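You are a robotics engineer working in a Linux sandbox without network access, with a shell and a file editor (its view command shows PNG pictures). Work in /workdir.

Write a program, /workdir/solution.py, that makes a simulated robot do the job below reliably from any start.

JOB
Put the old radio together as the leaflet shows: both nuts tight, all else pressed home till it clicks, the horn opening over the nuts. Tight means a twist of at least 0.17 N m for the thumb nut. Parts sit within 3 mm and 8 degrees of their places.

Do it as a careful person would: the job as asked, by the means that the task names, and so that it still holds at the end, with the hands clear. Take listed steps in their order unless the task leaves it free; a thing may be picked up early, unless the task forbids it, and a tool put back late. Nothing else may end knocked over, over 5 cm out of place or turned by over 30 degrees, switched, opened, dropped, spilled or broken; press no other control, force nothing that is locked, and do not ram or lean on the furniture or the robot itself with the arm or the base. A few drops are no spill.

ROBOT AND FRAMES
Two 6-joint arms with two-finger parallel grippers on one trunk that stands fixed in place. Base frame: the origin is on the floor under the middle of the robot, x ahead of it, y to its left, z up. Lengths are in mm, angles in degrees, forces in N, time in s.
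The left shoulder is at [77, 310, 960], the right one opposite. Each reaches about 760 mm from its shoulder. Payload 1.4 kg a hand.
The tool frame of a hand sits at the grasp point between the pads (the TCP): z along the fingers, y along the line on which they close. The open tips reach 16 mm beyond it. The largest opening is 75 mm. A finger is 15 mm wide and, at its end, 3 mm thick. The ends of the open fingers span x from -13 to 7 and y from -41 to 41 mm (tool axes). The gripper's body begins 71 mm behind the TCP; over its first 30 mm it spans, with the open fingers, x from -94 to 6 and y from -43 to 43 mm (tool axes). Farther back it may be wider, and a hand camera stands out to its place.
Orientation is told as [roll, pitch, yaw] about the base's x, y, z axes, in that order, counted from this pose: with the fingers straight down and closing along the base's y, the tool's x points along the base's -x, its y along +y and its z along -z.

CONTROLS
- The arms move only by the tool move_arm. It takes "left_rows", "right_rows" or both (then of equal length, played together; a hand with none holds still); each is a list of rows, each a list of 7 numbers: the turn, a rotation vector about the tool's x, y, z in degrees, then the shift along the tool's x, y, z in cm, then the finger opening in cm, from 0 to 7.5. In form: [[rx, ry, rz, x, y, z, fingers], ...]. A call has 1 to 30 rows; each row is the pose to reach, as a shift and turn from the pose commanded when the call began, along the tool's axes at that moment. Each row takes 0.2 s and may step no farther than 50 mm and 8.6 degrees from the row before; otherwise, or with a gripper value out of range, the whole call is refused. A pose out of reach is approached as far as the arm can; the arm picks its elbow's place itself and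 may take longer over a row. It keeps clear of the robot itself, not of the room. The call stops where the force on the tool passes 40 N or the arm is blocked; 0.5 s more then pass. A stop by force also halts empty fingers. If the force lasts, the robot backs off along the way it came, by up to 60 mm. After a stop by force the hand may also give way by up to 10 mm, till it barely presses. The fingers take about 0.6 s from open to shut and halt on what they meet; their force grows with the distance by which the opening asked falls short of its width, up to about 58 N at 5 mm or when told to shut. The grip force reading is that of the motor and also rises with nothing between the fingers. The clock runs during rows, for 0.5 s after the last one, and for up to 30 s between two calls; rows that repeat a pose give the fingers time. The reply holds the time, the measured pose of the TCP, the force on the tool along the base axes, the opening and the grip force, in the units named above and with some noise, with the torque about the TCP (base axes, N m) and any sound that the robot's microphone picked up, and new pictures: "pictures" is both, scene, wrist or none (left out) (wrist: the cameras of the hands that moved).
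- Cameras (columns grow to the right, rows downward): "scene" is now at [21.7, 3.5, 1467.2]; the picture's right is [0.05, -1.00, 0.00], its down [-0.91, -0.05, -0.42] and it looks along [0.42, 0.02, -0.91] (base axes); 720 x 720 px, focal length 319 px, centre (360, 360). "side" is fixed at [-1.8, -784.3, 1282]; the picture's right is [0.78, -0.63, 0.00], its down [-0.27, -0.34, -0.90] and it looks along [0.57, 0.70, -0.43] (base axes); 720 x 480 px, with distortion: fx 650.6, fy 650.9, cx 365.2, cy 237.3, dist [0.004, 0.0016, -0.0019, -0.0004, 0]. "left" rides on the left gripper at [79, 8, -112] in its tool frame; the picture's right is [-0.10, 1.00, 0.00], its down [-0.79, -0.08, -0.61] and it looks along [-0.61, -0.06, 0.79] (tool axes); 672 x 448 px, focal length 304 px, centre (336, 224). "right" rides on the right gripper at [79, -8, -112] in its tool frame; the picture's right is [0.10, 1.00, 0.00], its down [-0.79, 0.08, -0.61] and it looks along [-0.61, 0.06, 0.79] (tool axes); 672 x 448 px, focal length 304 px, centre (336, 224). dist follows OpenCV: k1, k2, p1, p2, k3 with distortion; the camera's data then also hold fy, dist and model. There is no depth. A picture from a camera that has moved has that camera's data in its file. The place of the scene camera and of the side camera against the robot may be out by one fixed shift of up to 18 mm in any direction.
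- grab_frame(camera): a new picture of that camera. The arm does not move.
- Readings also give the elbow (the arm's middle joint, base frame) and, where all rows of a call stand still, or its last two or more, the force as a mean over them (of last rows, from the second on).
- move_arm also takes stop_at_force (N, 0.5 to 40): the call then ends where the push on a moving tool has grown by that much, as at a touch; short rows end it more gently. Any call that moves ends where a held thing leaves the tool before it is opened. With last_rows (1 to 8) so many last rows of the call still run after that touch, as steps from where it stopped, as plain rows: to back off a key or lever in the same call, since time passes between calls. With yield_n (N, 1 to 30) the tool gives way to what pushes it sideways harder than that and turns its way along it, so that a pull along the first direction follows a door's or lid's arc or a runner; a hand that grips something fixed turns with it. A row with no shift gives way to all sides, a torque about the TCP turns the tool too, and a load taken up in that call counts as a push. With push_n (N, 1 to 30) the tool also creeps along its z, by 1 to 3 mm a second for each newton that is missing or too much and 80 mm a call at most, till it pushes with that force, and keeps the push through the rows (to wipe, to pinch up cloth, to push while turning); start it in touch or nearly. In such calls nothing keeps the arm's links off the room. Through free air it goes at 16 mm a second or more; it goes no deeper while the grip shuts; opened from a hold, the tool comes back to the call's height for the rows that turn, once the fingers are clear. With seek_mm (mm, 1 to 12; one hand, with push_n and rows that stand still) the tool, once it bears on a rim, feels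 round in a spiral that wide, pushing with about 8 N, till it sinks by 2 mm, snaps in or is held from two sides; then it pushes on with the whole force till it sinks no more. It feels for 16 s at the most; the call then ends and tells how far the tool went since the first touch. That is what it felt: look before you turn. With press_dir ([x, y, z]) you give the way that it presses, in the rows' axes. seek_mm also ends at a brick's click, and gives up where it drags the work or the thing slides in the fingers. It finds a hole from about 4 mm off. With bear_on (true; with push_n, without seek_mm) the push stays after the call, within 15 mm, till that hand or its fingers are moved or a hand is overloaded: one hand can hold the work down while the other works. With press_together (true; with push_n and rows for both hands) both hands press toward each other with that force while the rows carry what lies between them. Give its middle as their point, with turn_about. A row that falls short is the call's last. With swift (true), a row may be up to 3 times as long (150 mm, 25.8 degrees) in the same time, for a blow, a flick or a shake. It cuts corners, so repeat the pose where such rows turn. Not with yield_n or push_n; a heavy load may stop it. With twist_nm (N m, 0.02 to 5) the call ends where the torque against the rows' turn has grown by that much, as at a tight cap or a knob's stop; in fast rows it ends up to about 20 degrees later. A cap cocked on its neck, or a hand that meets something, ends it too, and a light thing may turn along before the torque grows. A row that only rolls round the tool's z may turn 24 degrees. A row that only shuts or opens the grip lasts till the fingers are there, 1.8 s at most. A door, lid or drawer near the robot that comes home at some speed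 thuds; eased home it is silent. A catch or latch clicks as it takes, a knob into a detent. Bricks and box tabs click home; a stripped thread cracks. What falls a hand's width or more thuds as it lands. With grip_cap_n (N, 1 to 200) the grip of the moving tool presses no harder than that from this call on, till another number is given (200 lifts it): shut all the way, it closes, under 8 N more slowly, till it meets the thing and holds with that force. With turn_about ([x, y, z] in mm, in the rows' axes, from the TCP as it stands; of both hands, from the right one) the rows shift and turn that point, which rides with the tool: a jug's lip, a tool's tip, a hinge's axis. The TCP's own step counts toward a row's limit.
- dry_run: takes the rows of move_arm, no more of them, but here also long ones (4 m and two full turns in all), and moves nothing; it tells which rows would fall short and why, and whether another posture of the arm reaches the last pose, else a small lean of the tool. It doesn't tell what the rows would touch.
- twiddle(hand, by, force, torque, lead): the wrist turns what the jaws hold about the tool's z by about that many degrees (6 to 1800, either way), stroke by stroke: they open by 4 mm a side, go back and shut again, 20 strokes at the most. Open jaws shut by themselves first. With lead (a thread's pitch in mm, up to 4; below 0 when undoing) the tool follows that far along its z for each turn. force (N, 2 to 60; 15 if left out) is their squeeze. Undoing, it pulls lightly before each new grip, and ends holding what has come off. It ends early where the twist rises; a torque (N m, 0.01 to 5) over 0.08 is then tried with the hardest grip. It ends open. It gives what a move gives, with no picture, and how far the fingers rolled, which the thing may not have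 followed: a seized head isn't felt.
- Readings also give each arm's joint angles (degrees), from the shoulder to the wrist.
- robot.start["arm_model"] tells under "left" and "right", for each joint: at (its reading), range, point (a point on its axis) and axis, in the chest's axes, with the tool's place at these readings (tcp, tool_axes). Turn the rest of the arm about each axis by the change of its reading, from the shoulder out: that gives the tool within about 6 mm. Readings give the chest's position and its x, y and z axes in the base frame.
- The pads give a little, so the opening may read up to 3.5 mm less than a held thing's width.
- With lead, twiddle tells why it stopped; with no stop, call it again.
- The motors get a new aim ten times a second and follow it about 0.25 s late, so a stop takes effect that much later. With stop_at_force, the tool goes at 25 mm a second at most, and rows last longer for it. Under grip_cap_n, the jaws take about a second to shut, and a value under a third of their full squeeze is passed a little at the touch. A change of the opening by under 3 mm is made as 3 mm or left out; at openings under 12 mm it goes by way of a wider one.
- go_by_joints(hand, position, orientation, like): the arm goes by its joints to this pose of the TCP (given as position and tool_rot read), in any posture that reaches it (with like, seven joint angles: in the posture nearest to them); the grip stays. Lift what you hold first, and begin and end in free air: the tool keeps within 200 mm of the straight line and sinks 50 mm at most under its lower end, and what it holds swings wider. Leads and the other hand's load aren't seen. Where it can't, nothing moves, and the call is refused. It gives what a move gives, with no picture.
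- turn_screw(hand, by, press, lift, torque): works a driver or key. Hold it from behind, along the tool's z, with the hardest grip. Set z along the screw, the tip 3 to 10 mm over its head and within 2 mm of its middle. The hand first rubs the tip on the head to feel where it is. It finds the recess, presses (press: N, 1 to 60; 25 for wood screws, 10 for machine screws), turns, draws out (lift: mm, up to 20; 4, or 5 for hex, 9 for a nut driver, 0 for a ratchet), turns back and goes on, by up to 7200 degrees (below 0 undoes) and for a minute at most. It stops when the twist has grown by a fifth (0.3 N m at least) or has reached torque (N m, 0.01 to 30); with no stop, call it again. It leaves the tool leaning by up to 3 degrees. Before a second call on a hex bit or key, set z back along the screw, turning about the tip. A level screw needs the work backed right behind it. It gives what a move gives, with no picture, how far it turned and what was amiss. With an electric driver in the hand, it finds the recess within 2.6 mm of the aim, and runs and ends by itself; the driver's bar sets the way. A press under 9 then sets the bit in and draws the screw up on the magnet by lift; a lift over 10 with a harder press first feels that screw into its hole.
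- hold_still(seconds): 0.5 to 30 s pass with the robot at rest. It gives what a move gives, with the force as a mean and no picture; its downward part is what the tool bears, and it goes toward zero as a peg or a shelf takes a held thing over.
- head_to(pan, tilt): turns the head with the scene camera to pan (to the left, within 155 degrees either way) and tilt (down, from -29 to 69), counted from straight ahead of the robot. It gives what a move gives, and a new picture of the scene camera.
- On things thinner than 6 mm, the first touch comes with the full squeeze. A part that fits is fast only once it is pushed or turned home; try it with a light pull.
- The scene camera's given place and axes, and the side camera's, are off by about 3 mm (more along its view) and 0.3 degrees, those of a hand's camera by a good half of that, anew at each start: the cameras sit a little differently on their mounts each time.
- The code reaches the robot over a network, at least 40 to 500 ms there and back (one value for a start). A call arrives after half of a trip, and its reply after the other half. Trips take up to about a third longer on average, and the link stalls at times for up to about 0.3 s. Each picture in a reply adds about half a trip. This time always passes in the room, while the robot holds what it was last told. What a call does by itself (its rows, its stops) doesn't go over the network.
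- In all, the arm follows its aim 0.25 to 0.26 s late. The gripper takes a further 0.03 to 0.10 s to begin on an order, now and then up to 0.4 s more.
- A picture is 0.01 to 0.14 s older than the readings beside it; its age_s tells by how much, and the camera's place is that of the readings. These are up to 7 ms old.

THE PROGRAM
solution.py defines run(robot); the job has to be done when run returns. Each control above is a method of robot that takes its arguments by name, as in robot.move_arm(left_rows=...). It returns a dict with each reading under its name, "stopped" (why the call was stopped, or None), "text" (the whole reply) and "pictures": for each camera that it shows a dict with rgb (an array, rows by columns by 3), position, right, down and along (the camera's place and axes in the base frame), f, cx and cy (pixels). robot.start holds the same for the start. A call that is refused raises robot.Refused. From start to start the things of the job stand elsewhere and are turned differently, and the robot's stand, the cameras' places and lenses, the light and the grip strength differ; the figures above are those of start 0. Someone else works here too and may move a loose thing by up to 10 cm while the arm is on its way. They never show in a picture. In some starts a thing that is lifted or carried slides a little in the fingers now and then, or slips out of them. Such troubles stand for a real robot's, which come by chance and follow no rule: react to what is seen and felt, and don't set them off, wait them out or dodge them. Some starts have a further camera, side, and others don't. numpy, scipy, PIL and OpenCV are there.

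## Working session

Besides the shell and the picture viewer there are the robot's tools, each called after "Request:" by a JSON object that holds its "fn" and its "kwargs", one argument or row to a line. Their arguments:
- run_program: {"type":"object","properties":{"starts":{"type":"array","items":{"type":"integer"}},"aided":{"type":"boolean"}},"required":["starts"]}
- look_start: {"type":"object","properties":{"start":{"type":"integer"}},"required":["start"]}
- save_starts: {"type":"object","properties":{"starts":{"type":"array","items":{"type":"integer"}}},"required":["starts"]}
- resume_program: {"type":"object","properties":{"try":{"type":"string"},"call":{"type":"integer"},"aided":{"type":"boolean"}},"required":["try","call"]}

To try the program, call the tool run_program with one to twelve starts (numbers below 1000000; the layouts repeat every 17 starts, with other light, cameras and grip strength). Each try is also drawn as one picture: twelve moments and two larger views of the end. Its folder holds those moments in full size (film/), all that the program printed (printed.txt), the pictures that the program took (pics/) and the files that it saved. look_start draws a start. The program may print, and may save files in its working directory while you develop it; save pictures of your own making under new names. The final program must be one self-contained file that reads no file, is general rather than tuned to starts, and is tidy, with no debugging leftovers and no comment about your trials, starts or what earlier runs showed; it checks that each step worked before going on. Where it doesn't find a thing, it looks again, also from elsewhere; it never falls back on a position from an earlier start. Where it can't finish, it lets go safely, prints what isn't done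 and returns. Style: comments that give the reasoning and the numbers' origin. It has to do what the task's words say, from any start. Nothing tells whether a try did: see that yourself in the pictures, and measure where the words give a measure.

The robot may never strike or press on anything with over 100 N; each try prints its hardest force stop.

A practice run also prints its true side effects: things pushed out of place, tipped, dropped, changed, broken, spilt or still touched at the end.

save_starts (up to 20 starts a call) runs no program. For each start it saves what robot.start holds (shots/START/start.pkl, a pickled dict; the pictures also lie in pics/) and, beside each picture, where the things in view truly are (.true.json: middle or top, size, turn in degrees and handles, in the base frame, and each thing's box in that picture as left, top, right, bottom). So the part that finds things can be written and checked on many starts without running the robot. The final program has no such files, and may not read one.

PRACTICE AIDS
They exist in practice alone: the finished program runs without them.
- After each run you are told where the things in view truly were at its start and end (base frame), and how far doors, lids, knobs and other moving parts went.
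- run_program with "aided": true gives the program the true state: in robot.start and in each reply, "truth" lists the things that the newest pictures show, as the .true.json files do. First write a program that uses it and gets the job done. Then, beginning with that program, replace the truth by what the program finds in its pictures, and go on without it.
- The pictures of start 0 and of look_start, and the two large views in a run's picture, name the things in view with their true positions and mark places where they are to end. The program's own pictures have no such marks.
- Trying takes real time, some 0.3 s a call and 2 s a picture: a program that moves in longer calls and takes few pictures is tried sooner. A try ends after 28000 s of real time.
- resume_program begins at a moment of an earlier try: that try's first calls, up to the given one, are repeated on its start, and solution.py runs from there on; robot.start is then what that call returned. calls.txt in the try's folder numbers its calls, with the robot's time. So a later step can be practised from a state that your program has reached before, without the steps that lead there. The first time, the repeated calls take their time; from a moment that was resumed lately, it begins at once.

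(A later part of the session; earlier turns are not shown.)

```bash
cd /workdir && (timeout 500 python dev/mock.py 19 > /tmp/mock19.out 2>&1 &) ; cat src/e_bench.py
```

```text
# ---------------------------------------------------------------------------------------------
# What is known of the table and all on it, and how the cameras keep that up to date.
# ---------------------------------------------------------------------------------------------

class Thing:
    """T: its pose while it lies loose and is not lost. place: its pose in the cabinet.

    known:    where it was last laid down or seen from close by.
    mistakes: points at which the head camera took something else for it.
    lost:     where it fell from the fingers, till it has been set right again.
    turned:   for a nut, by how many degrees it has gone down its thread.
    """

    def __init__(self, kind):
        self.kind = kind
        self.T = self.place = self.known = self.lost = None
        self.mistakes, self.turned = [], 0

    @property
    def middle(self):
        return carry(self.T, self.kind.shape.middle)


def clash(shape, T, other, at):
    """Whether two things would share so much room that one of them must be a mistake."""
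    return max(shape.sunk(other, inv(T) @ at), other.sunk(shape, inv(at) @ T)) > 0.2


def ranked(fits):
    return sorted(fits, key=lambda fit: -fit[0])


def best_of(fits):
    return ranked(fits)[0]


def sight_lines(marks, eyes):
    shares = np.linspace(0.04, 0.85, 24)[:, None]
    return (1 - shares) * marks[..., None, :] + shares * eyes[:, None, None]


def levelled(T):
    return swing(T[:3, 2], Z, T[:3, 3]) @ T


class Bench:
    def __init__(self):
        self.things = [Thing(kind) for kind in PARTS + [HOLDER]]
        self.cabinet = self.table = self.wall = self.rim = None
        # The head camera's error, its picture from before anything fell, and what is new since.
        self.head_error, self.before, self.news = pose(), None, []

    def pose_of(self, thing):
        return thing.T if thing.place is None else self.cabinet @ thing.place

    def standing(self, skip=None, sure=False):
        """The shape and pose of all that is about, or only of what was seen from close by."""
        return [(CABINET, self.cabinet)] + [
            (thing.kind.shape, self.pose_of(thing)) for thing in self.things
            if thing is not skip and self.pose_of(thing) is not None
            and (not sure or thing.place is not None or thing.T is thing.known)]

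    def neighbours(self, thing, within):
        """The loose things that lie within about so many mm of this one, the nearest first."""
        def apart(other):
            points = carry(inv(thing.T) @ other.T, other.kind.shape.sparse)
            return thing.kind.shape.quick_distance(points).min()

        others = [other for other in self.things if other is not thing and other.T is not None]
        return sorted([other for other in others if apart(other) < within], key=apart)

    def clearance(self, centres, radii, skip=None, table_grace=0):
        """The least room, up to 30 mm, that each set of balls has."""
        points = centres.reshape(-1, 3)
        radii = np.broadcast_to(radii, centres.shape[:-1]).ravel()
        x, z = points[:, 0], points[:, 2] - self.table
        # The leaflet leans back by 16 degrees; the robot's own stand ends at about x = 130.
        near = np.minimum.reduce([z + table_grace, 0.96 * (self.wall + 0.28 * z - x),
                                  np.maximum(x - 140, points[:, 2] - 1050)]) - radii
        low = np.flatnonzero(z - radii < 280)
        points, radii = points[low], radii[low]
        # A thing may well still be where it was, though the head camera no longer makes it out.
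        doubts = [(thing.kind.shape, thing.known) for thing in self.things
                  if thing is not skip and thing.known is not None and thing.known is not thing.T]
        for shape, T in self.standing(skip) + doubts:
            ends = carry(T, grid(*zip(shape.low, shape.high)))
            close = np.arange(len(low))
            for k in (1, 0, 2):
                off = np.abs(points[close, k] - ends[:, k].mean()) - np.ptp(ends[:, k]) / 2
                close = close[off < radii[close] + 30]
            if len(close):
                room = shape.quick_distance(carry(inv(T), points[close])) - radii[close]
                near[low[close]] = np.minimum(near[low[close]], room)
        return np.minimum(near.reshape(centres.shape[:-1]).min(-1), 30)

    def hidden(self, marks, eyes, skip=None):
        """For each eye and each of its marks, whether something stands in the line of sight."""
        return self.clearance(sight_lines(marks, eyes), 0, skip, table_grace=99) < 1

    def inland(self, points):
        """How far the points lie inside the table's rim."""
        return -(points[..., :2] @ self.rim[:, :2].T + self.rim[:, 2]).max(-1)

    def bare_table(self, eye):
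        """Points of the table that nothing should hide from `eye`."""
        points = grid(range(200, int(self.wall), 12), range(-700, 700, 12), [self.table])
        points = points[self.inland(points) > 15]
        rising = (eye - points) / np.maximum(eye[2] - points[:, 2:], 1)
        rays = points[:, None] + np.array([5, 30, 60])[:, None] * rising[:, None]
        return points[self.clearance(rays, 0, table_grace=99) > 10]

    def grounds(self, view):
        """Which pixels look onto the table, and which onto the panel."""
        pixels = np.stack(np.meshgrid(*map(np.arange, view.free.shape[::-1])), -1)
        below = view.on_level(pixels, self.table)
        on_panel = carry(inv(self.cabinet), view.on_level(pixels, self.cabinet[2, 3]))
        on_panel = (np.abs(on_panel[..., :2]) < (84, 174)).all(-1) & (view.eye[2] > self.cabinet[2, 3])
        return (self.inland(below) > 0) & (below[..., 0] < self.wall - 5) & ~on_panel, on_panel

    @staticmethod
    def mute_greys(view, on_table, on_panel):
        """Floor, leaflet and panel are grey like some of the parts: there only hues count."""
        view.evidence = view.evidence.copy()
        grey = on_panel & (view.tone[..., 2] < -0.3) | ~on_table & ~on_panel
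        for colour in (BLACK, CHROME, CREAM, BROWN, PINE):
            view.evidence[colour][grey] = np.minimum(view.evidence[colour][grey], 0)

    # ----- The head camera sees the whole table, to some 3 mm.

    def first_sight(self, picture):
        """Finds the cabinet, and from it the table. Tells whether that worked."""
        view = View(picture)
        ahead = np.array([520, 0, 800])
        view.read_colours(grid(range(330, 650, 15), range(-450, 450, 15), [740]))
        T, slide = view.match(CABINET, shift(ahead) @ turn(Z, np.arange(0, 360, 6)), 260, 8)[:2]
        T = view.slid(CABINET, T, slide, "level")
        T, slide = view.match(CABINET, T @ turn(Z, grid((0, 180), range(-4, 5, 2)).sum(1)), 15, 2.5)[:2]
        T = view.slid(CABINET, T, slide, "level")
        T, found, _ = view.fit(CABINET, T, T, (0.3, 0.3, 2, 10, 10, 20), [2] * 4 + [1] * 5)
        TRACE("first sight", found)
        if found < 0.5:
            return False
        # The cabinet stands level, which takes the tilt out of the camera's given pose.
        self.cabinet, self.head_error = levelled(T), levelled(T) @ inv(T)
        self.table = self.cabinet[2, 3] - PANEL_HEIGHT
        # The leaflets stand behind the cabinet, so 40 mm behind it all is out of bounds.
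        self.wall = self.cabinet[0, 3] + CABINET.high[0] + 40
        view.T = self.head_error @ view.T
        points = grid(range(100, 1000, 5), range(-1000, 1000, 5), [self.table])
        wood = view.at(view.evidence[WOOD], view.project(points)[0]).reshape(180, -1) > -0.5
        patches = ndimage.label(ndimage.binary_opening(wood, iterations=2))[0].ravel()
        # A row of parts may cut the wood in two, so all patches near the cabinet belong to it.
        near = patches[CABINET.distance(carry(inv(self.cabinet), points)) < 120]
        self.rim = ConvexHull(points[np.isin(patches, near[near > 0]), :2]).equations
        return True

    def survey(self, picture):
        """Finds the cabinet and all loose things anew."""
        view = View(picture)
        view.T = self.head_error @ view.T
        view.read_colours(self.bare_table(view.eye))
        T, slide = view.match(CABINET, self.cabinet @ turn(Z, np.arange(-24, 25, 3)), 130, 4)[:2]
        T = view.slid(CABINET, T, slide, "level")
        T, found, _ = view.fit(CABINET, T, T, (0.01, 0.01, 2, 5, 5, 0.01), [2, 2, 1.5, 1, 1])
        # The arms are calibrated on the cabinet's first pose, so only a real move counts.
        moved = carry(T, CABINET.sparse) - carry(self.cabinet, CABINET.sparse)
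        if found > 0.45 and np.abs(moved).max() > 3:
            self.cabinet = T
        self.find_things(view, [thing for thing in self.things if thing.place is None])
        if all(thing.lost is None for thing in self.things):
            self.before = view.rgb
        self.news = self.changes(view)

    def changes(self, view):
        """Points where something has turned up that no known thing accounts for.

        A fallen part may show none of its colours, as when its brass mirrors the dark panel.
        """
        on_table, on_panel = self.grounds(view)
        change = np.abs(view.rgb - self.before).max(2) > 8 + 0.08 * self.before.max(2)
        change &= on_panel | on_table & (view.evidence[WOOD] < -0.5)
        for shape, T in self.standing()[1:]:
            change &= ~view.covered(shape, carry(T, shape.points), 5)
        blobs, count = ndimage.label(ndimage.binary_dilation(change, iterations=4))
        points = []
        for pixels in (np.argwhere(change & (blobs == k + 1)) for k in range(count)):
            if len(pixels) >= 12:
                level = self.table + PANEL_HEIGHT * np.median(on_panel[tuple(pixels.T)]).round()
                points.append(view.on_level(pixels.mean(0)[::-1], level + 8) - 8 * Z)
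        return points

    def find_things(self, view, things):
        """Looks for these things all over the table and the panel."""
        view.hide(CABINET, carry(self.cabinet, CABINET.points[CABINET.colours != PANEL]), 2)
        for thing in self.things:
            if thing not in things and self.pose_of(thing) is not None:
                view.hide(thing.kind.shape, carry(self.pose_of(thing), thing.kind.shape.points), 3)
        on_table, on_panel = self.grounds(view)
        view.read_colours(self.bare_table(view.eye), view.wood, on_table)
        self.mute_greys(view, on_table, on_panel)
        levels = np.where(on_panel, self.cabinet[2, 3], np.where(on_table, self.table, np.nan))
        # Large things of a plain colour first: a nut would fit into the brass of any of them.
        order = [HORN, GREEN_COIL, BLUE_COIL, RED_VALVE, GOLD_VALVE, LINK, SILVER_VALVE, BROWN_KNOB,
                 CREAM_KNOB, NUT, HOLDER]
        # What still lies where it did comes before all that, so that no twin is taken for it.
        sought = [thing for thing in things if not self.stayed(view, thing)]
        for thing in things:
            if thing in sought:
                thing.T = None
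            else:
                view.hide(thing.kind.shape, carry(thing.T, thing.kind.shape.points), 0)
        for thing in sorted(sought, key=lambda thing: order.index(thing.kind)):
            thing.T = self.search(view, thing, levels)
            if thing.T is not None:
                view.hide(thing.kind.shape, carry(thing.T, thing.kind.shape.points), 0)

    @staticmethod
    def stayed(view, thing):
        if thing.T is None:
            return False
        _, slide, _, share = view.match(thing.kind.shape, [thing.T], 6)
        if share > 0.55 and np.abs(slide).max() > 2:
            thing.T = view.slid(thing.kind.shape, thing.T, slide, "level")
        return share > 0.55

    def search(self, view, thing, levels):
        """The pose of the best match for a thing, or None."""
        kind, shape = thing.kind, thing.kind.shape
        signs = np.maximum(view.evidence[kind.colour], 0) * view.free * np.isfinite(levels)
        signs = cv2.GaussianBlur(signs, (0, 0), 3)
        peaks = np.argwhere((signs == ndimage.maximum_filter(signs, 17)) & (signs > 0.1))
        peaks = peaks[np.argsort(-signs[tuple(peaks.T)])]
        mark = shape.points[shape.colours == kind.colour].mean(0)
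        matches = []
        peaks = [peak for peak in peaks if np.isfinite(levels[tuple(peak)])]
        for v, u in peaks[:16 // len(kind.rests)]:
            for k, rest in enumerate(kind.rests):
                poses = kind.lying(levels[v, u] * Z, 15, [rest])
                poses = shift([view.on_level((u, v), p[2]) - p for p in carry(poses, mark)]) @ poses
                for some in np.array_split(poses, len(poses) // 7 + 1):
                    T, slide, score, _ = view.match(shape, some, 25 + shape.radius / 4)
                    odds = 1 if k < kind.usual else 0.6
                    matches.append((score * odds, view.slid(shape, T, slide, "level"), odds))
        best, tried = (0, None), []
        for _, T, odds in ranked(matches):
            ends = carry(T, [shape.middle, shape.middle + 20 * Z])
            if (len(tried) == 7 or any(np.abs(ends - other).max() < 6 for other in tried)
                    or any(np.abs(ends[0] - point).max() < 20 for point in thing.mistakes)):
                continue
            tried.append(ends)
            T, slide, score, share = view.match(shape, self.turned(kind, T, range(-9, 10, 3)), 5)
            T = view.slid(shape, T, slide, "level")
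            T, found, _ = view.fit(shape, T, shift(carry(T, shape.middle)), (0.01, 0.01, 2, 2, 2, 0.01),
                                   (1, 1, 0.8))
            score *= (0.2 + found) * odds
            if share > 0.4 and score > best[0]:
                if not any(clash(shape, T, *other) for other in self.standing()[1:]):
                    best = (score, T)
        return best[1]

    @staticmethod
    def turned(kind, T, degrees):
        if kind.round and abs(T[2, 2]) > 0.99:
            return T[None]
        return turn(Z, np.array(degrees), carry(T, kind.shape.middle)) @ T

    # ----- The hand cameras see to some tenths of a mm.

    def look(self, arm):
        """A view of the hand's camera, without the fingers."""
        view = View(arm.picture(), arm.camera(arm.q))
        for hull in hand_hulls(arm.opening):
            view.hide_hull(carry(arm.tool(), hull), 2)
        view.read_colours(self.bare_table(view.eye), arm.wood, self.without(view, arm).free)
        arm.wood = view.wood
        TRACE("look", self, arm)
        return view

    def without(self, view, arm, shape=None, T=None):
        """The view less what the arm holds, and less all that may hide some of `shape` at T."""
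        view = copy.copy(view)
        view.free = view.free.copy()
        if arm.held and arm.held.kind.shape is not shape:
            held = arm.held.kind.shape
            view.hide(held, carry(arm.part, held.points), 2)
        if shape:
            middle, points = carry(T, shape.middle), carry(T, shape.points)
            # What is lower than this hides too little of it to matter.
            lowest, depth = min(middle[2] - 4, points[:, 2].min() + 12), view.project(middle)[1]
            if shape is CABINET:
                lowest, depth = T[2, 3] + 1, np.inf
            elif self.level(middle) > self.table:
                view.hide_sunk(shape, T, self.cabinet[2, 3] - 3, 0)
            for other, at in self.standing():
                if other is not shape or np.linalg.norm(at[:3, 3] - T[:3, 3]) > 1:
                    points = carry(at, other.points)
                    if other is CABINET:
                        # Its near wall lies behind what leans on it; only the far ones tell.
                        points = points[((points - view.eye) @ at[:3, :3] * other.normals).sum(1) > 0]
                    view.hide(other, points[points[:, 2] > lowest], 1.5, depth)
        return view

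    def only_for(self, view, arm, thing, T):
        """The view with just those pixels and colours left that tell of a thing near T."""
        shape = thing.kind.shape
        view = self.without(view, arm, shape, T)
        self.mute_greys(view, *self.grounds(view))
        # Brass that faces the camera squarely glares white.
        glare = view.tone[..., 2] > 0.25
        view.evidence[BRASS][glare] = np.maximum(view.evidence[BRASS][glare], 0)
        for other, at in self.standing(thing, sure=True):
            # A colour tells nothing where it would show without the thing, as at its own socket.
            for colour in np.intersect1d(other.colours, shape.colours):
                behind = view.covered(other, carry(at, other.points[other.colours == colour]), 2)
                view.evidence[colour][behind] = np.minimum(view.evidence[colour][behind], 0)
        return view

    def find_cabinet(self, view, arm, degrees):
        """The cabinet's pose as a hand sees it whose camera may point so many degrees wrong.

        Gives also the share of its edges found and the fit's weight, in the camera's axes.
        """
        view, T = self.without(view, arm, CABINET, self.cabinet), self.cabinet
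        for spread, reach, grain in [(degrees, 20, 5), (degrees / 4, 8, 2.5)][int(degrees < 1):]:
            turns = turn(grid(*[(-spread, 0, spread)] * 3) @ view.T[:3, :3].T, 1, view.eye)
            T = view.slid(CABINET, *view.match(CABINET, turns @ T, reach + 3 * spread, grain)[:2], "swung")
        return view.fit(CABINET, T, view.T, [degrees] * 3 + [4 * degrees] * 3,
                        (4, 4, 3, 3, 2, 2, 1.5, 1.5, 1, 1, 0.8, 0.8))

    def find_socket(self, view, arm, at):
        """The cabinet's pose as seen close by, true above all at its point `at`; or None."""
        clear = self.without(view, arm, CABINET, self.cabinet)

        def settled(T):
            T, found, _ = clear.fit(CABINET, T, T @ shift(at), (0.4, 0.4, 1, 3, 3, 2),
                                    (3, 3, 2, 2, 1.5, 1, 1, 0.8))
            return found, T

        # The arm is good to 5 mm, and a ring's inner edge is only that far from its outer one.
        fits = [settled(self.cabinet)]
        if fits[0][0] < 0.86:
            fits += [settled(T) for T in shift(grid(*[(-2.5, 2.5)] * 3)) @ self.cabinet]
        for reach in (8, 25):
            if best_of(fits)[0] < 0.6:
                turns = turn(Z, np.linspace(-reach, reach, 9) / 4, carry(self.cabinet, at))
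                T, slide = clear.match(CABINET, turns @ self.cabinet, reach, 2)[:2]
                fits.append(settled(clear.slid(CABINET, T, slide, "level")))
        found, T = best_of(fits)
        TRACE("socket", clear, CABINET, T, found)
        return T if found > 0.5 else None

    def find_loose(self, view, arm, thing, thorough):
        """Finds how a thing lies that is known to some 20 mm. Tells whether it was found.

        Unless `thorough`, the pose that it was thought to have is good enough if it fits well.
        """
        kind, shape, view = thing.kind, thing.kind.shape, self.only_for(view, arm, thing, thing.T)

        def settled(T, spread, odds=1.0):
            T, score = view.hunt(shape, T, shift(carry(T, shape.middle)), spread)
            T, found, _ = view.fit(shape, T, shift(carry(T, shape.middle)),
                                   np.minimum(spread, (1, 1, 1, 0.7, 0.7, 0.7)), (1, 1, 0.8))
            # What would be mostly hidden can be imagined anywhere.
            shown = view.at(view.free, view.project(carry(T, shape.sparse))[0]).mean()
            odds *= self.odds(thing, T) * np.interp(shown, (0.3, 0.6), (0, 1))
            TRACE("loose", view, shape, T, found, score, odds)
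            return max(score, 0) * (0.3 + found) * odds, found, T

        def guesses(rests, step):
            """For each rest and each sixth of a turn the pose whose colours match best."""
            middle, matches = carry(best_of(fits)[2], shape.middle), []
            for rest in rests:
                poses = kind.lying([*middle[:2], self.level(middle)], step, [rest])
                for some in np.array_split(poses, max(len(poses) * step // 60, 1)):
                    T, slide, score, _ = view.match(shape, some, 25)
                    T = view.slid(shape, T, slide, "level")
                    matches.append((score * self.odds(thing, T), T))
            return [T for _, T in ranked(matches)]

        # The head camera is good to 6 mm.
        fits = [settled(thing.T, (0.3, 0.3, 6, 6, 6, 0.3))]
        if thorough or fits[0][1] < 0.75:
            for k, rest in enumerate(kind.rests):
                usual = k < kind.usual or thing.lost is not None
                for T in guesses([rest], 10)[:6 if usual and thorough else 2]:
                    fits.append(settled(T, (0.3, 0.3, 5, 4, 4, 0.3), 0.9 if usual else 0.75))
        if best_of(fits)[1] < 0.85:
            # It may lie with an end on a neighbour.
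            fits += [settled(T, (8, 8, 4, 4, 4, 5), 0.8) for _, _, T in ranked(fits)[:4 if thorough else 1]]
        if thorough and best_of(fits)[1] < kind.least + 0.15:
            for T in guesses(kind.leans, 20)[:12:2]:
                fits.append(settled(settled(T, (12, 12, 10, 5, 5, 6))[2], (4, 4, 4, 2, 2, 4), 0.7))
        score, found, T = best_of(fits)
        if found < kind.least or score < 12:
            return False
        thing.T = thing.known = T
        return True

    def odds(self, thing, T):
        """How likely a pose is by the room that it would share with what is known to be there."""
        odds, seats = 1.0, [self.cabinet @ seat for kind, seat in zip(PARTS, SEATS) if kind is thing.kind]
        if T[2, 2] > 0.97 and any(np.linalg.norm((T - seat)[:3, 3]) < 10 for seat in seats):
            return odds
        for other, at in self.standing(thing, sure=True):
            depth = -other.quick_distance(carry(inv(at) @ T, thing.kind.shape.sparse)).min()
            odds *= np.interp(depth, (4, 8), (1, 0 if other is CABINET else 0.5))
        return odds

    def confirm(self, view, arm, thing):
        """Corrects the pose of a thing that has been seen from close by. Tells whether it fits."""
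        shape, view = thing.kind.shape, self.only_for(view, arm, thing, thing.T)
        frame, fits = shift(thing.middle), []
        # Two views of a hand's camera agree within 2 mm, but a lean hardly shows from above.
        for spread in (None, (0.3, 0.3, 1.5, 2, 2, 1.5), (4, 4, 3, 3, 3, 3)):
            if fits and best_of(fits)[1] > 0.8:
                break
            T = view.hunt(shape, thing.T, frame, spread)[0] if spread else thing.T
            T, found, _ = view.fit(shape, T, frame, (0.5, 0.5, 1, 1.5, 1.5, 1.5),
                                   (1, 1, 0.8) if spread else (3, 3, 2, 2, 1.5, 1, 1, 0.8))
            TRACE("loose", view, shape, T, found)
            fits.append((found - 0.03 * len(fits) ** 2, found, T))
        _, found, T = best_of(fits)
        if found > thing.kind.least:
            thing.T = thing.known = T
        return found > thing.kind.least

    def level(self, point):
        """The height of what lies under a point: the panel or the table."""
        over = (np.abs(carry(inv(self.cabinet), point)[:2]) < (80, 170)).all()
        return self.table + PANEL_HEIGHT * over

    def find_held(self, view, arm):
        """Corrects the held part's pose in the hand. Gives the share of its edges found."""
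        shape, tool = arm.held.kind.shape, arm.tool()
        view = self.only_for(view, arm, arm.held, arm.part)
        pinch = tool @ shift(5 * Z)

        def settled(T, spread):
            T, found, _ = view.fit(shape, T, pinch, spread, (2, 1.5, 1, 1, 0.8))
            score = view.weigh(shape, T, pose()[None])[0]
            TRACE("held", view, shape, T, found, score)
            return score, found, T

        firm = (1, 1.5, 1, 1, 0.5, 1)
        score, found, T = settled(tool @ arm.anchor, firm)
        if found < 0.8 and arm.opening > 45:
            # Only a coil's ring is that wide, and it can roll between the pads.
            for rolled in [settled(T @ turn(X, roll, 51 * Z), firm) for roll in (-4, 4, -8, 8)]:
                if rolled[0] > score and rolled[1] > found + 0.06:
                    score, found, T = rolled
                    arm.anchor = inv(tool) @ T
        if found < 0.8:
            # Between flat pads it can only slide along them or swivel about the closing line.
            slid = settled(view.hunt(shape, T, pinch, (2, 10, 2, 4, 0.7, 4))[0], [0.7] * 6)
            if slid[0] > score + 0.1 * abs(score) + 2 and slid[1] > found + 0.08:
                _, found, T = slid
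                TRACE("slid", inv(tool @ arm.anchor) @ T)
                arm.anchor = inv(tool) @ T
        arm.grip = inv(tool) @ T
        return found

    def find_horn(self, views, arm):
        """The held horn's pose from views that the other hand took of it and of its socket."""
        shape, T, pinch = HORN.shape, arm.part, arm.tool()
        for view in views:
            view.hide_sunk(shape, T, self.cabinet[2, 3] + 1, 1)
            self.mute_greys(view, *self.grounds(view))
        for spread in ((3, 4, 3, 2.5, 2.5, 2.5), [1] * 6):
            T = views[0].hunt(shape, T, pinch, spread, views[1:])[0]

        def settled(T, spread):
            shares, weight = [], 0
            for view in views * 2:
                T, found, weight = view.fit(shape, T, T, spread, (1.5, 1, 0.8), weight)
                shares.append(found)
            TRACE("horns", views, shape, T, shares[-2:])
            return np.mean(shares[-2:]), T

        # The whole shape gives its lean, but where the plug is the plug itself tells best.
        whole, T = settled(T, (2, 2, 2, 4, 4, 4))
        for view in views:
            view.free &= view.covered(shape, carry(T, shape.points[shape.points[:, 2] < 40]), 4)
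        plug, better = settled(T, (0.01, 0.01, 0.01, 2, 2, 2))
        return better if plug > 0.4 else T if whole > 0.5 else None
```

```bash
sleep 240; cat /tmp/mock19.out; grep -E "STEP|PLAN|SETBACK|RESULT|FITTED|Trace|Error" /tmp/mock19/log.txt | tail -30
```

```text
  34.6 STEP 8 silver valve
  42.2 PLAN silver valve L grip 8 at [-3.9  0.  48.3] z [0.98, -0.0, 0.17] cost 11.3 take 1.2 put 1.4 spare
  47.2 PLAN silver valve L grip 13 at [-3.1  0.  51.6] z [0.77, -0.0, -0.64] cost 2.4 take 0.9 put 1.4 final
  54.9 FITTED silver valve rel [-2.6  0.1 -0.2] [ 0.1 -0.4 -0. ] truth []
  54.9 RESULT 8 True
  54.9 STEP 10 blue coil
  68.4 PLAN blue coil R grip 191 at [10.6 -0.  45. ] z [-0.94, 0.0, 0.34] cost 16.3 take 3.9 put 1.8 spare
  69.2   SETBACK it is not where it was
  81.0 PLAN blue coil R grip 84 at [10.6 -0.  13. ] z [-0.94, 0.0, 0.34] cost 16.6 take 3.9 put 2.1 spare
  81.8   SETBACK it is not where it was
  94.4 PLAN blue coil R grip 138 at [-11.4  -1.5  47. ] z [0.87, 0.17, 0.47] cost 17.0 take 3.2 put 3.1 spare
 102.9 PLAN blue coil R grip 174 at [-9.4  0.  58.7] z [0.87, -0.0, -0.5] cost 4.1 take 1.8 put 2.3 final
 109.6 FITTED blue coil rel [-2.  -1.   1.2] [-1.2  0.7  0.6] truth []
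 109.6 RESULT 10 True
 109.6 STEP 11 horn
 122.6 PLAN horn R grip 722 at [-33.3  -0.2 146.4] z [0.98, -0.13, -0.16] cost 6.5 take 2.3 put 4.2 final
 169.6   SETBACK its plug is not to be seen
 186.8 PLAN horn R grip 18 at [-39.5  -0.  117.6] z [0.94, -0.0, -0.34] cost 4.6 take 1.7 put 2.8 final
```

```bash
pkill -f dev/mock.py; grep -E "CRASH|Error" /tmp/mock19/log.txt | head
```

```text
(no output)
```

Request:
{"fn": "run_program", "kwargs": {
  "starts": [35,37,39,43],
  "aided": true
}}

```text
start 35: the program ran to its end; ended at 814 s after 374 calls; force stops 0; side effects: none; picture: runs/021_start35/film.png
truly, at the start (base frame, mm): radio cabinet middle [535.0, -40.0, 779.0], turned -90.0 degrees; brass link middle [376.0, -220.0, 749.0], turned 138.0 degrees; thumb nut middle [429.0, -310.0, 748.0], turned 24.0 degrees; thumb nut middle [374.0, -372.0, 748.0], turned -30.0 degrees; radio knob middle [439.0, -378.0, 751.0], turned -9.0 degrees; radio knob middle [534.0, -460.0, 751.0], turned 21.0 degrees; radio valve middle [549.0, 323.0, 756.0], turned -124.0 degrees; radio valve middle [609.0, 372.0, 756.0], turned -42.0 degrees; radio valve middle [545.0, 163.0, 757.0], turned -115.0 degrees; radio valve middle [329.0, 203.0, 757.0], turned -101.0 degrees; tuning coil middle [380.0, 21.0, 748.0], turned -112.0 degrees; tuning coil middle [509.0, 214.0, 758.0], turned -113.0 degrees; speaker horn middle [564.0, -332.0, 841.0], turned -118.0 degrees; coil holder middle [430.0, 240.0, 750.0], turned -80.0 degrees
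truly, at the end (base frame, mm): radio cabinet middle [535.0, -40.0, 779.0], turned -90.0 degrees; brass link middle [376.0, -220.0, 749.0], turned 138.0 degrees; thumb nut middle [429.0, -310.0, 748.0], turned 24.0 degrees; thumb nut middle [374.0, -372.0, 748.0], turned -30.0 degrees; radio knob middle [439.0, -378.0, 751.0], turned -9.0 degrees; radio knob middle [534.0, -460.0, 751.0], turned 21.0 degrees; radio valve middle [547.0, 341.0, 757.0], turned 91.0 degrees; radio valve middle [577.0, -85.0, 836.0], turned 169.0 degrees; radio valve middle [548.0, 171.0, 757.0], turned -115.0 degrees; radio valve middle [329.0, 203.0, 757.0], turned -101.0 degrees; tuning coil middle [380.0, 21.0, 748.0], turned -112.0 degrees; tuning coil middle [493.0, 52.0, 831.0], turned -89.0 degrees; speaker horn middle [532.0, -98.0, 855.0], turned -117.0 degrees
silver valve: the fingers met something
blue coil: the arm was stopped on its way
horn: the way is out of reach
horn: it did not click
horn: the fingers met something
horn: it is not to be found

start 37: the program ran to its end; ended at 504 s after 219 calls; force stops 0; side effects: none; picture: runs/021_start37/film.png
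truly, at the start (base frame, mm): radio cabinet middle [536.0, -20.0, 779.0], turned -90.0 degrees; brass link middle [448.0, -253.0, 749.0], turned 37.0 degrees; thumb nut middle [381.0, -201.0, 748.0], turned -16.0 degrees; thumb nut middle [452.0, -355.0, 748.0], turned 131.0 degrees; radio knob middle [371.0, -67.0, 751.0], turned -130.0 degrees; radio knob middle [379.0, -287.0, 751.0], turned -81.0 degrees; radio valve middle [570.0, 262.0, 757.0], turned 27.0 degrees; radio valve middle [515.0, 448.0, 757.0], turned 11.0 degrees; radio valve middle [395.0, 144.0, 757.0], turned 96.0 degrees; radio valve middle [316.0, 277.0, 757.0], turned 48.0 degrees; tuning coil middle [492.0, 365.0, 748.0], turned 143.0 degrees; tuning coil middle [489.0, 262.0, 748.0], turned 139.0 degrees; speaker horn middle [555.0, -338.0, 841.0], turned -97.0 degrees; coil holder middle [420.0, 295.0, 750.0], turned -90.0 degrees
truly, at the end (base frame, mm): radio cabinet middle [536.0, -20.0, 779.0], turned -90.0 degrees; brass link middle [448.0, -253.0, 749.0], turned 37.0 degrees; thumb nut middle [381.0, -201.0, 748.0], turned -16.0 degrees; thumb nut middle [452.0, -355.0, 748.0], turned 131.0 degrees; radio knob middle [371.0, -67.0, 751.0], turned -130.0 degrees; radio knob middle [379.0, -287.0, 751.0], turned -81.0 degrees; radio valve middle [570.0, 262.0, 757.0], turned 27.0 degrees; radio valve middle [578.0, -66.0, 836.0], turned 142.0 degrees; radio valve middle [395.0, 144.0, 757.0], turned 96.0 degrees; radio valve middle [316.0, 277.0, 757.0], turned 48.0 degrees; tuning coil middle [492.0, 365.0, 748.0], turned 143.0 degrees; tuning coil middle [495.0, 72.0, 831.0], turned 90.0 degrees; speaker horn middle [581.0, -143.0, 893.0], turned -92.0 degrees; coil holder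 middle [420.0, 295.0, 750.0], turned -90.0 degrees
horn: it did not click

start 39: the program ran to its end; ended at 399 s after 191 calls; force stops 0; side effects: none; picture: runs/021_start39/film.png
truly, at the start (base frame, mm): radio cabinet middle [535.0, -90.0, 779.0], turned -90.0 degrees; brass link middle [439.0, -372.0, 749.0], turned 122.0 degrees; thumb nut middle [392.0, -255.0, 748.0], turned 103.0 degrees; thumb nut middle [361.0, -300.0, 748.0], turned 97.0 degrees; radio knob middle [362.0, -489.0, 751.0], turned 42.0 degrees; radio knob middle [463.0, -532.0, 751.0], turned -4.0 degrees; radio valve middle [592.0, 156.0, 757.0], turned 19.0 degrees; radio valve middle [586.0, 292.0, 757.0], turned -124.0 degrees; radio valve middle [376.0, -118.0, 757.0], turned -69.0 degrees; radio valve middle [370.0, 341.0, 757.0], turned -2.0 degrees; tuning coil middle [476.0, 341.0, 748.0], turned -175.0 degrees; tuning coil middle [383.0, 23.0, 748.0], turned -158.0 degrees; speaker horn middle [571.0, -371.0, 841.0], turned -104.0 degrees; coil holder middle [420.0, 195.0, 750.0], turned -90.0 degrees
truly, at the end (base frame, mm): radio cabinet middle [532.0, -92.0, 779.0], turned -91.0 degrees; brass link middle [413.0, -411.0, 749.0], turned 131.0 degrees; thumb nut middle [392.0, -255.0, 748.0], turned 103.0 degrees; thumb nut middle [361.0, -300.0, 748.0], turned 97.0 degrees; radio knob middle [362.0, -489.0, 751.0], turned 42.0 degrees; radio knob middle [463.0, -532.0, 751.0], turned -4.0 degrees; radio valve middle [592.0, 156.0, 757.0], turned 19.0 degrees; radio valve middle [572.0, -137.0, 836.0], turned -151.0 degrees; radio valve middle [376.0, -118.0, 757.0], turned -69.0 degrees; radio valve middle [370.0, 341.0, 757.0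], turned -2.0 degrees; tuning coil middle [476.0, 341.0, 748.0], turned -175.0 degrees; tuning coil middle [492.0, 1.0, 831.0], turned 89.0 degrees; speaker horn middle [576.0, -215.0, 893.0], turned -93.0 degrees
silver valve: it is not where it was
horn: it slipped out of the fingers

start 43: the program ran to its end; ended at 392 s after 175 calls; force stops 0; side effects: none; picture: runs/021_start43/film.png
truly, at the start (base frame, mm): radio cabinet middle [534.0, -13.0, 779.0], turned -89.0 degrees; brass link middle [438.0, -306.0, 749.0], turned -132.0 degrees; thumb nut middle [400.0, 49.0, 748.0], turned 100.0 degrees; thumb nut middle [365.0, -28.0, 748.0], turned 162.0 degrees; radio knob middle [376.0, -121.0, 751.0], turned -45.0 degrees; radio knob middle [454.0, -408.0, 751.0], turned -45.0 degrees; radio valve middle [517.0, 345.0, 757.0], turned 146.0 degrees; radio valve middle [558.0, 262.0, 757.0], turned -99.0 degrees; radio valve middle [348.0, 286.0, 757.0], turned -107.0 degrees; radio valve middle [338.0, 134.0, 757.0], turned 165.0 degrees; tuning coil middle [448.0, 433.0, 748.0], turned 80.0 degrees; tuning coil middle [611.0, 260.0, 748.0], turned 57.0 degrees; speaker horn middle [585.0, -293.0, 841.0], turned -115.0 degrees; coil holder middle [420.0, 295.0, 750.0], turned -90.0 degrees
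truly, at the end (base frame, mm): radio cabinet middle [534.0, -13.0, 779.0], turned -89.0 degrees; brass link middle [438.0, -306.0, 749.0], turned -132.0 degrees; thumb nut middle [400.0, 49.0, 748.0], turned 100.0 degrees; thumb nut middle [365.0, -28.0, 748.0], turned 162.0 degrees; radio knob middle [376.0, -121.0, 751.0], turned -45.0 degrees; radio knob middle [454.0, -408.0, 751.0], turned -45.0 degrees; radio valve middle [517.0, 345.0, 757.0], turned 146.0 degrees; radio valve middle [578.0, -57.0, 836.0], turned 71.0 degrees; radio valve middle [348.0, 286.0, 757.0], turned -107.0 degrees; radio valve middle [338.0, 134.0, 757.0], turned 165.0 degrees; tuning coil middle [448.0, 433.0, 748.0], turned 80.0 degrees; tuning coil middle [490.0, 78.0, 831.0], turned 92.0 degrees; speaker horn middle [583.0, -134.0, 893.0], turned -89.0 degrees; coil holder middle [420.0, 295.0, 750.0], turned -90.0 degrees
silver valve: it is not where it was
```

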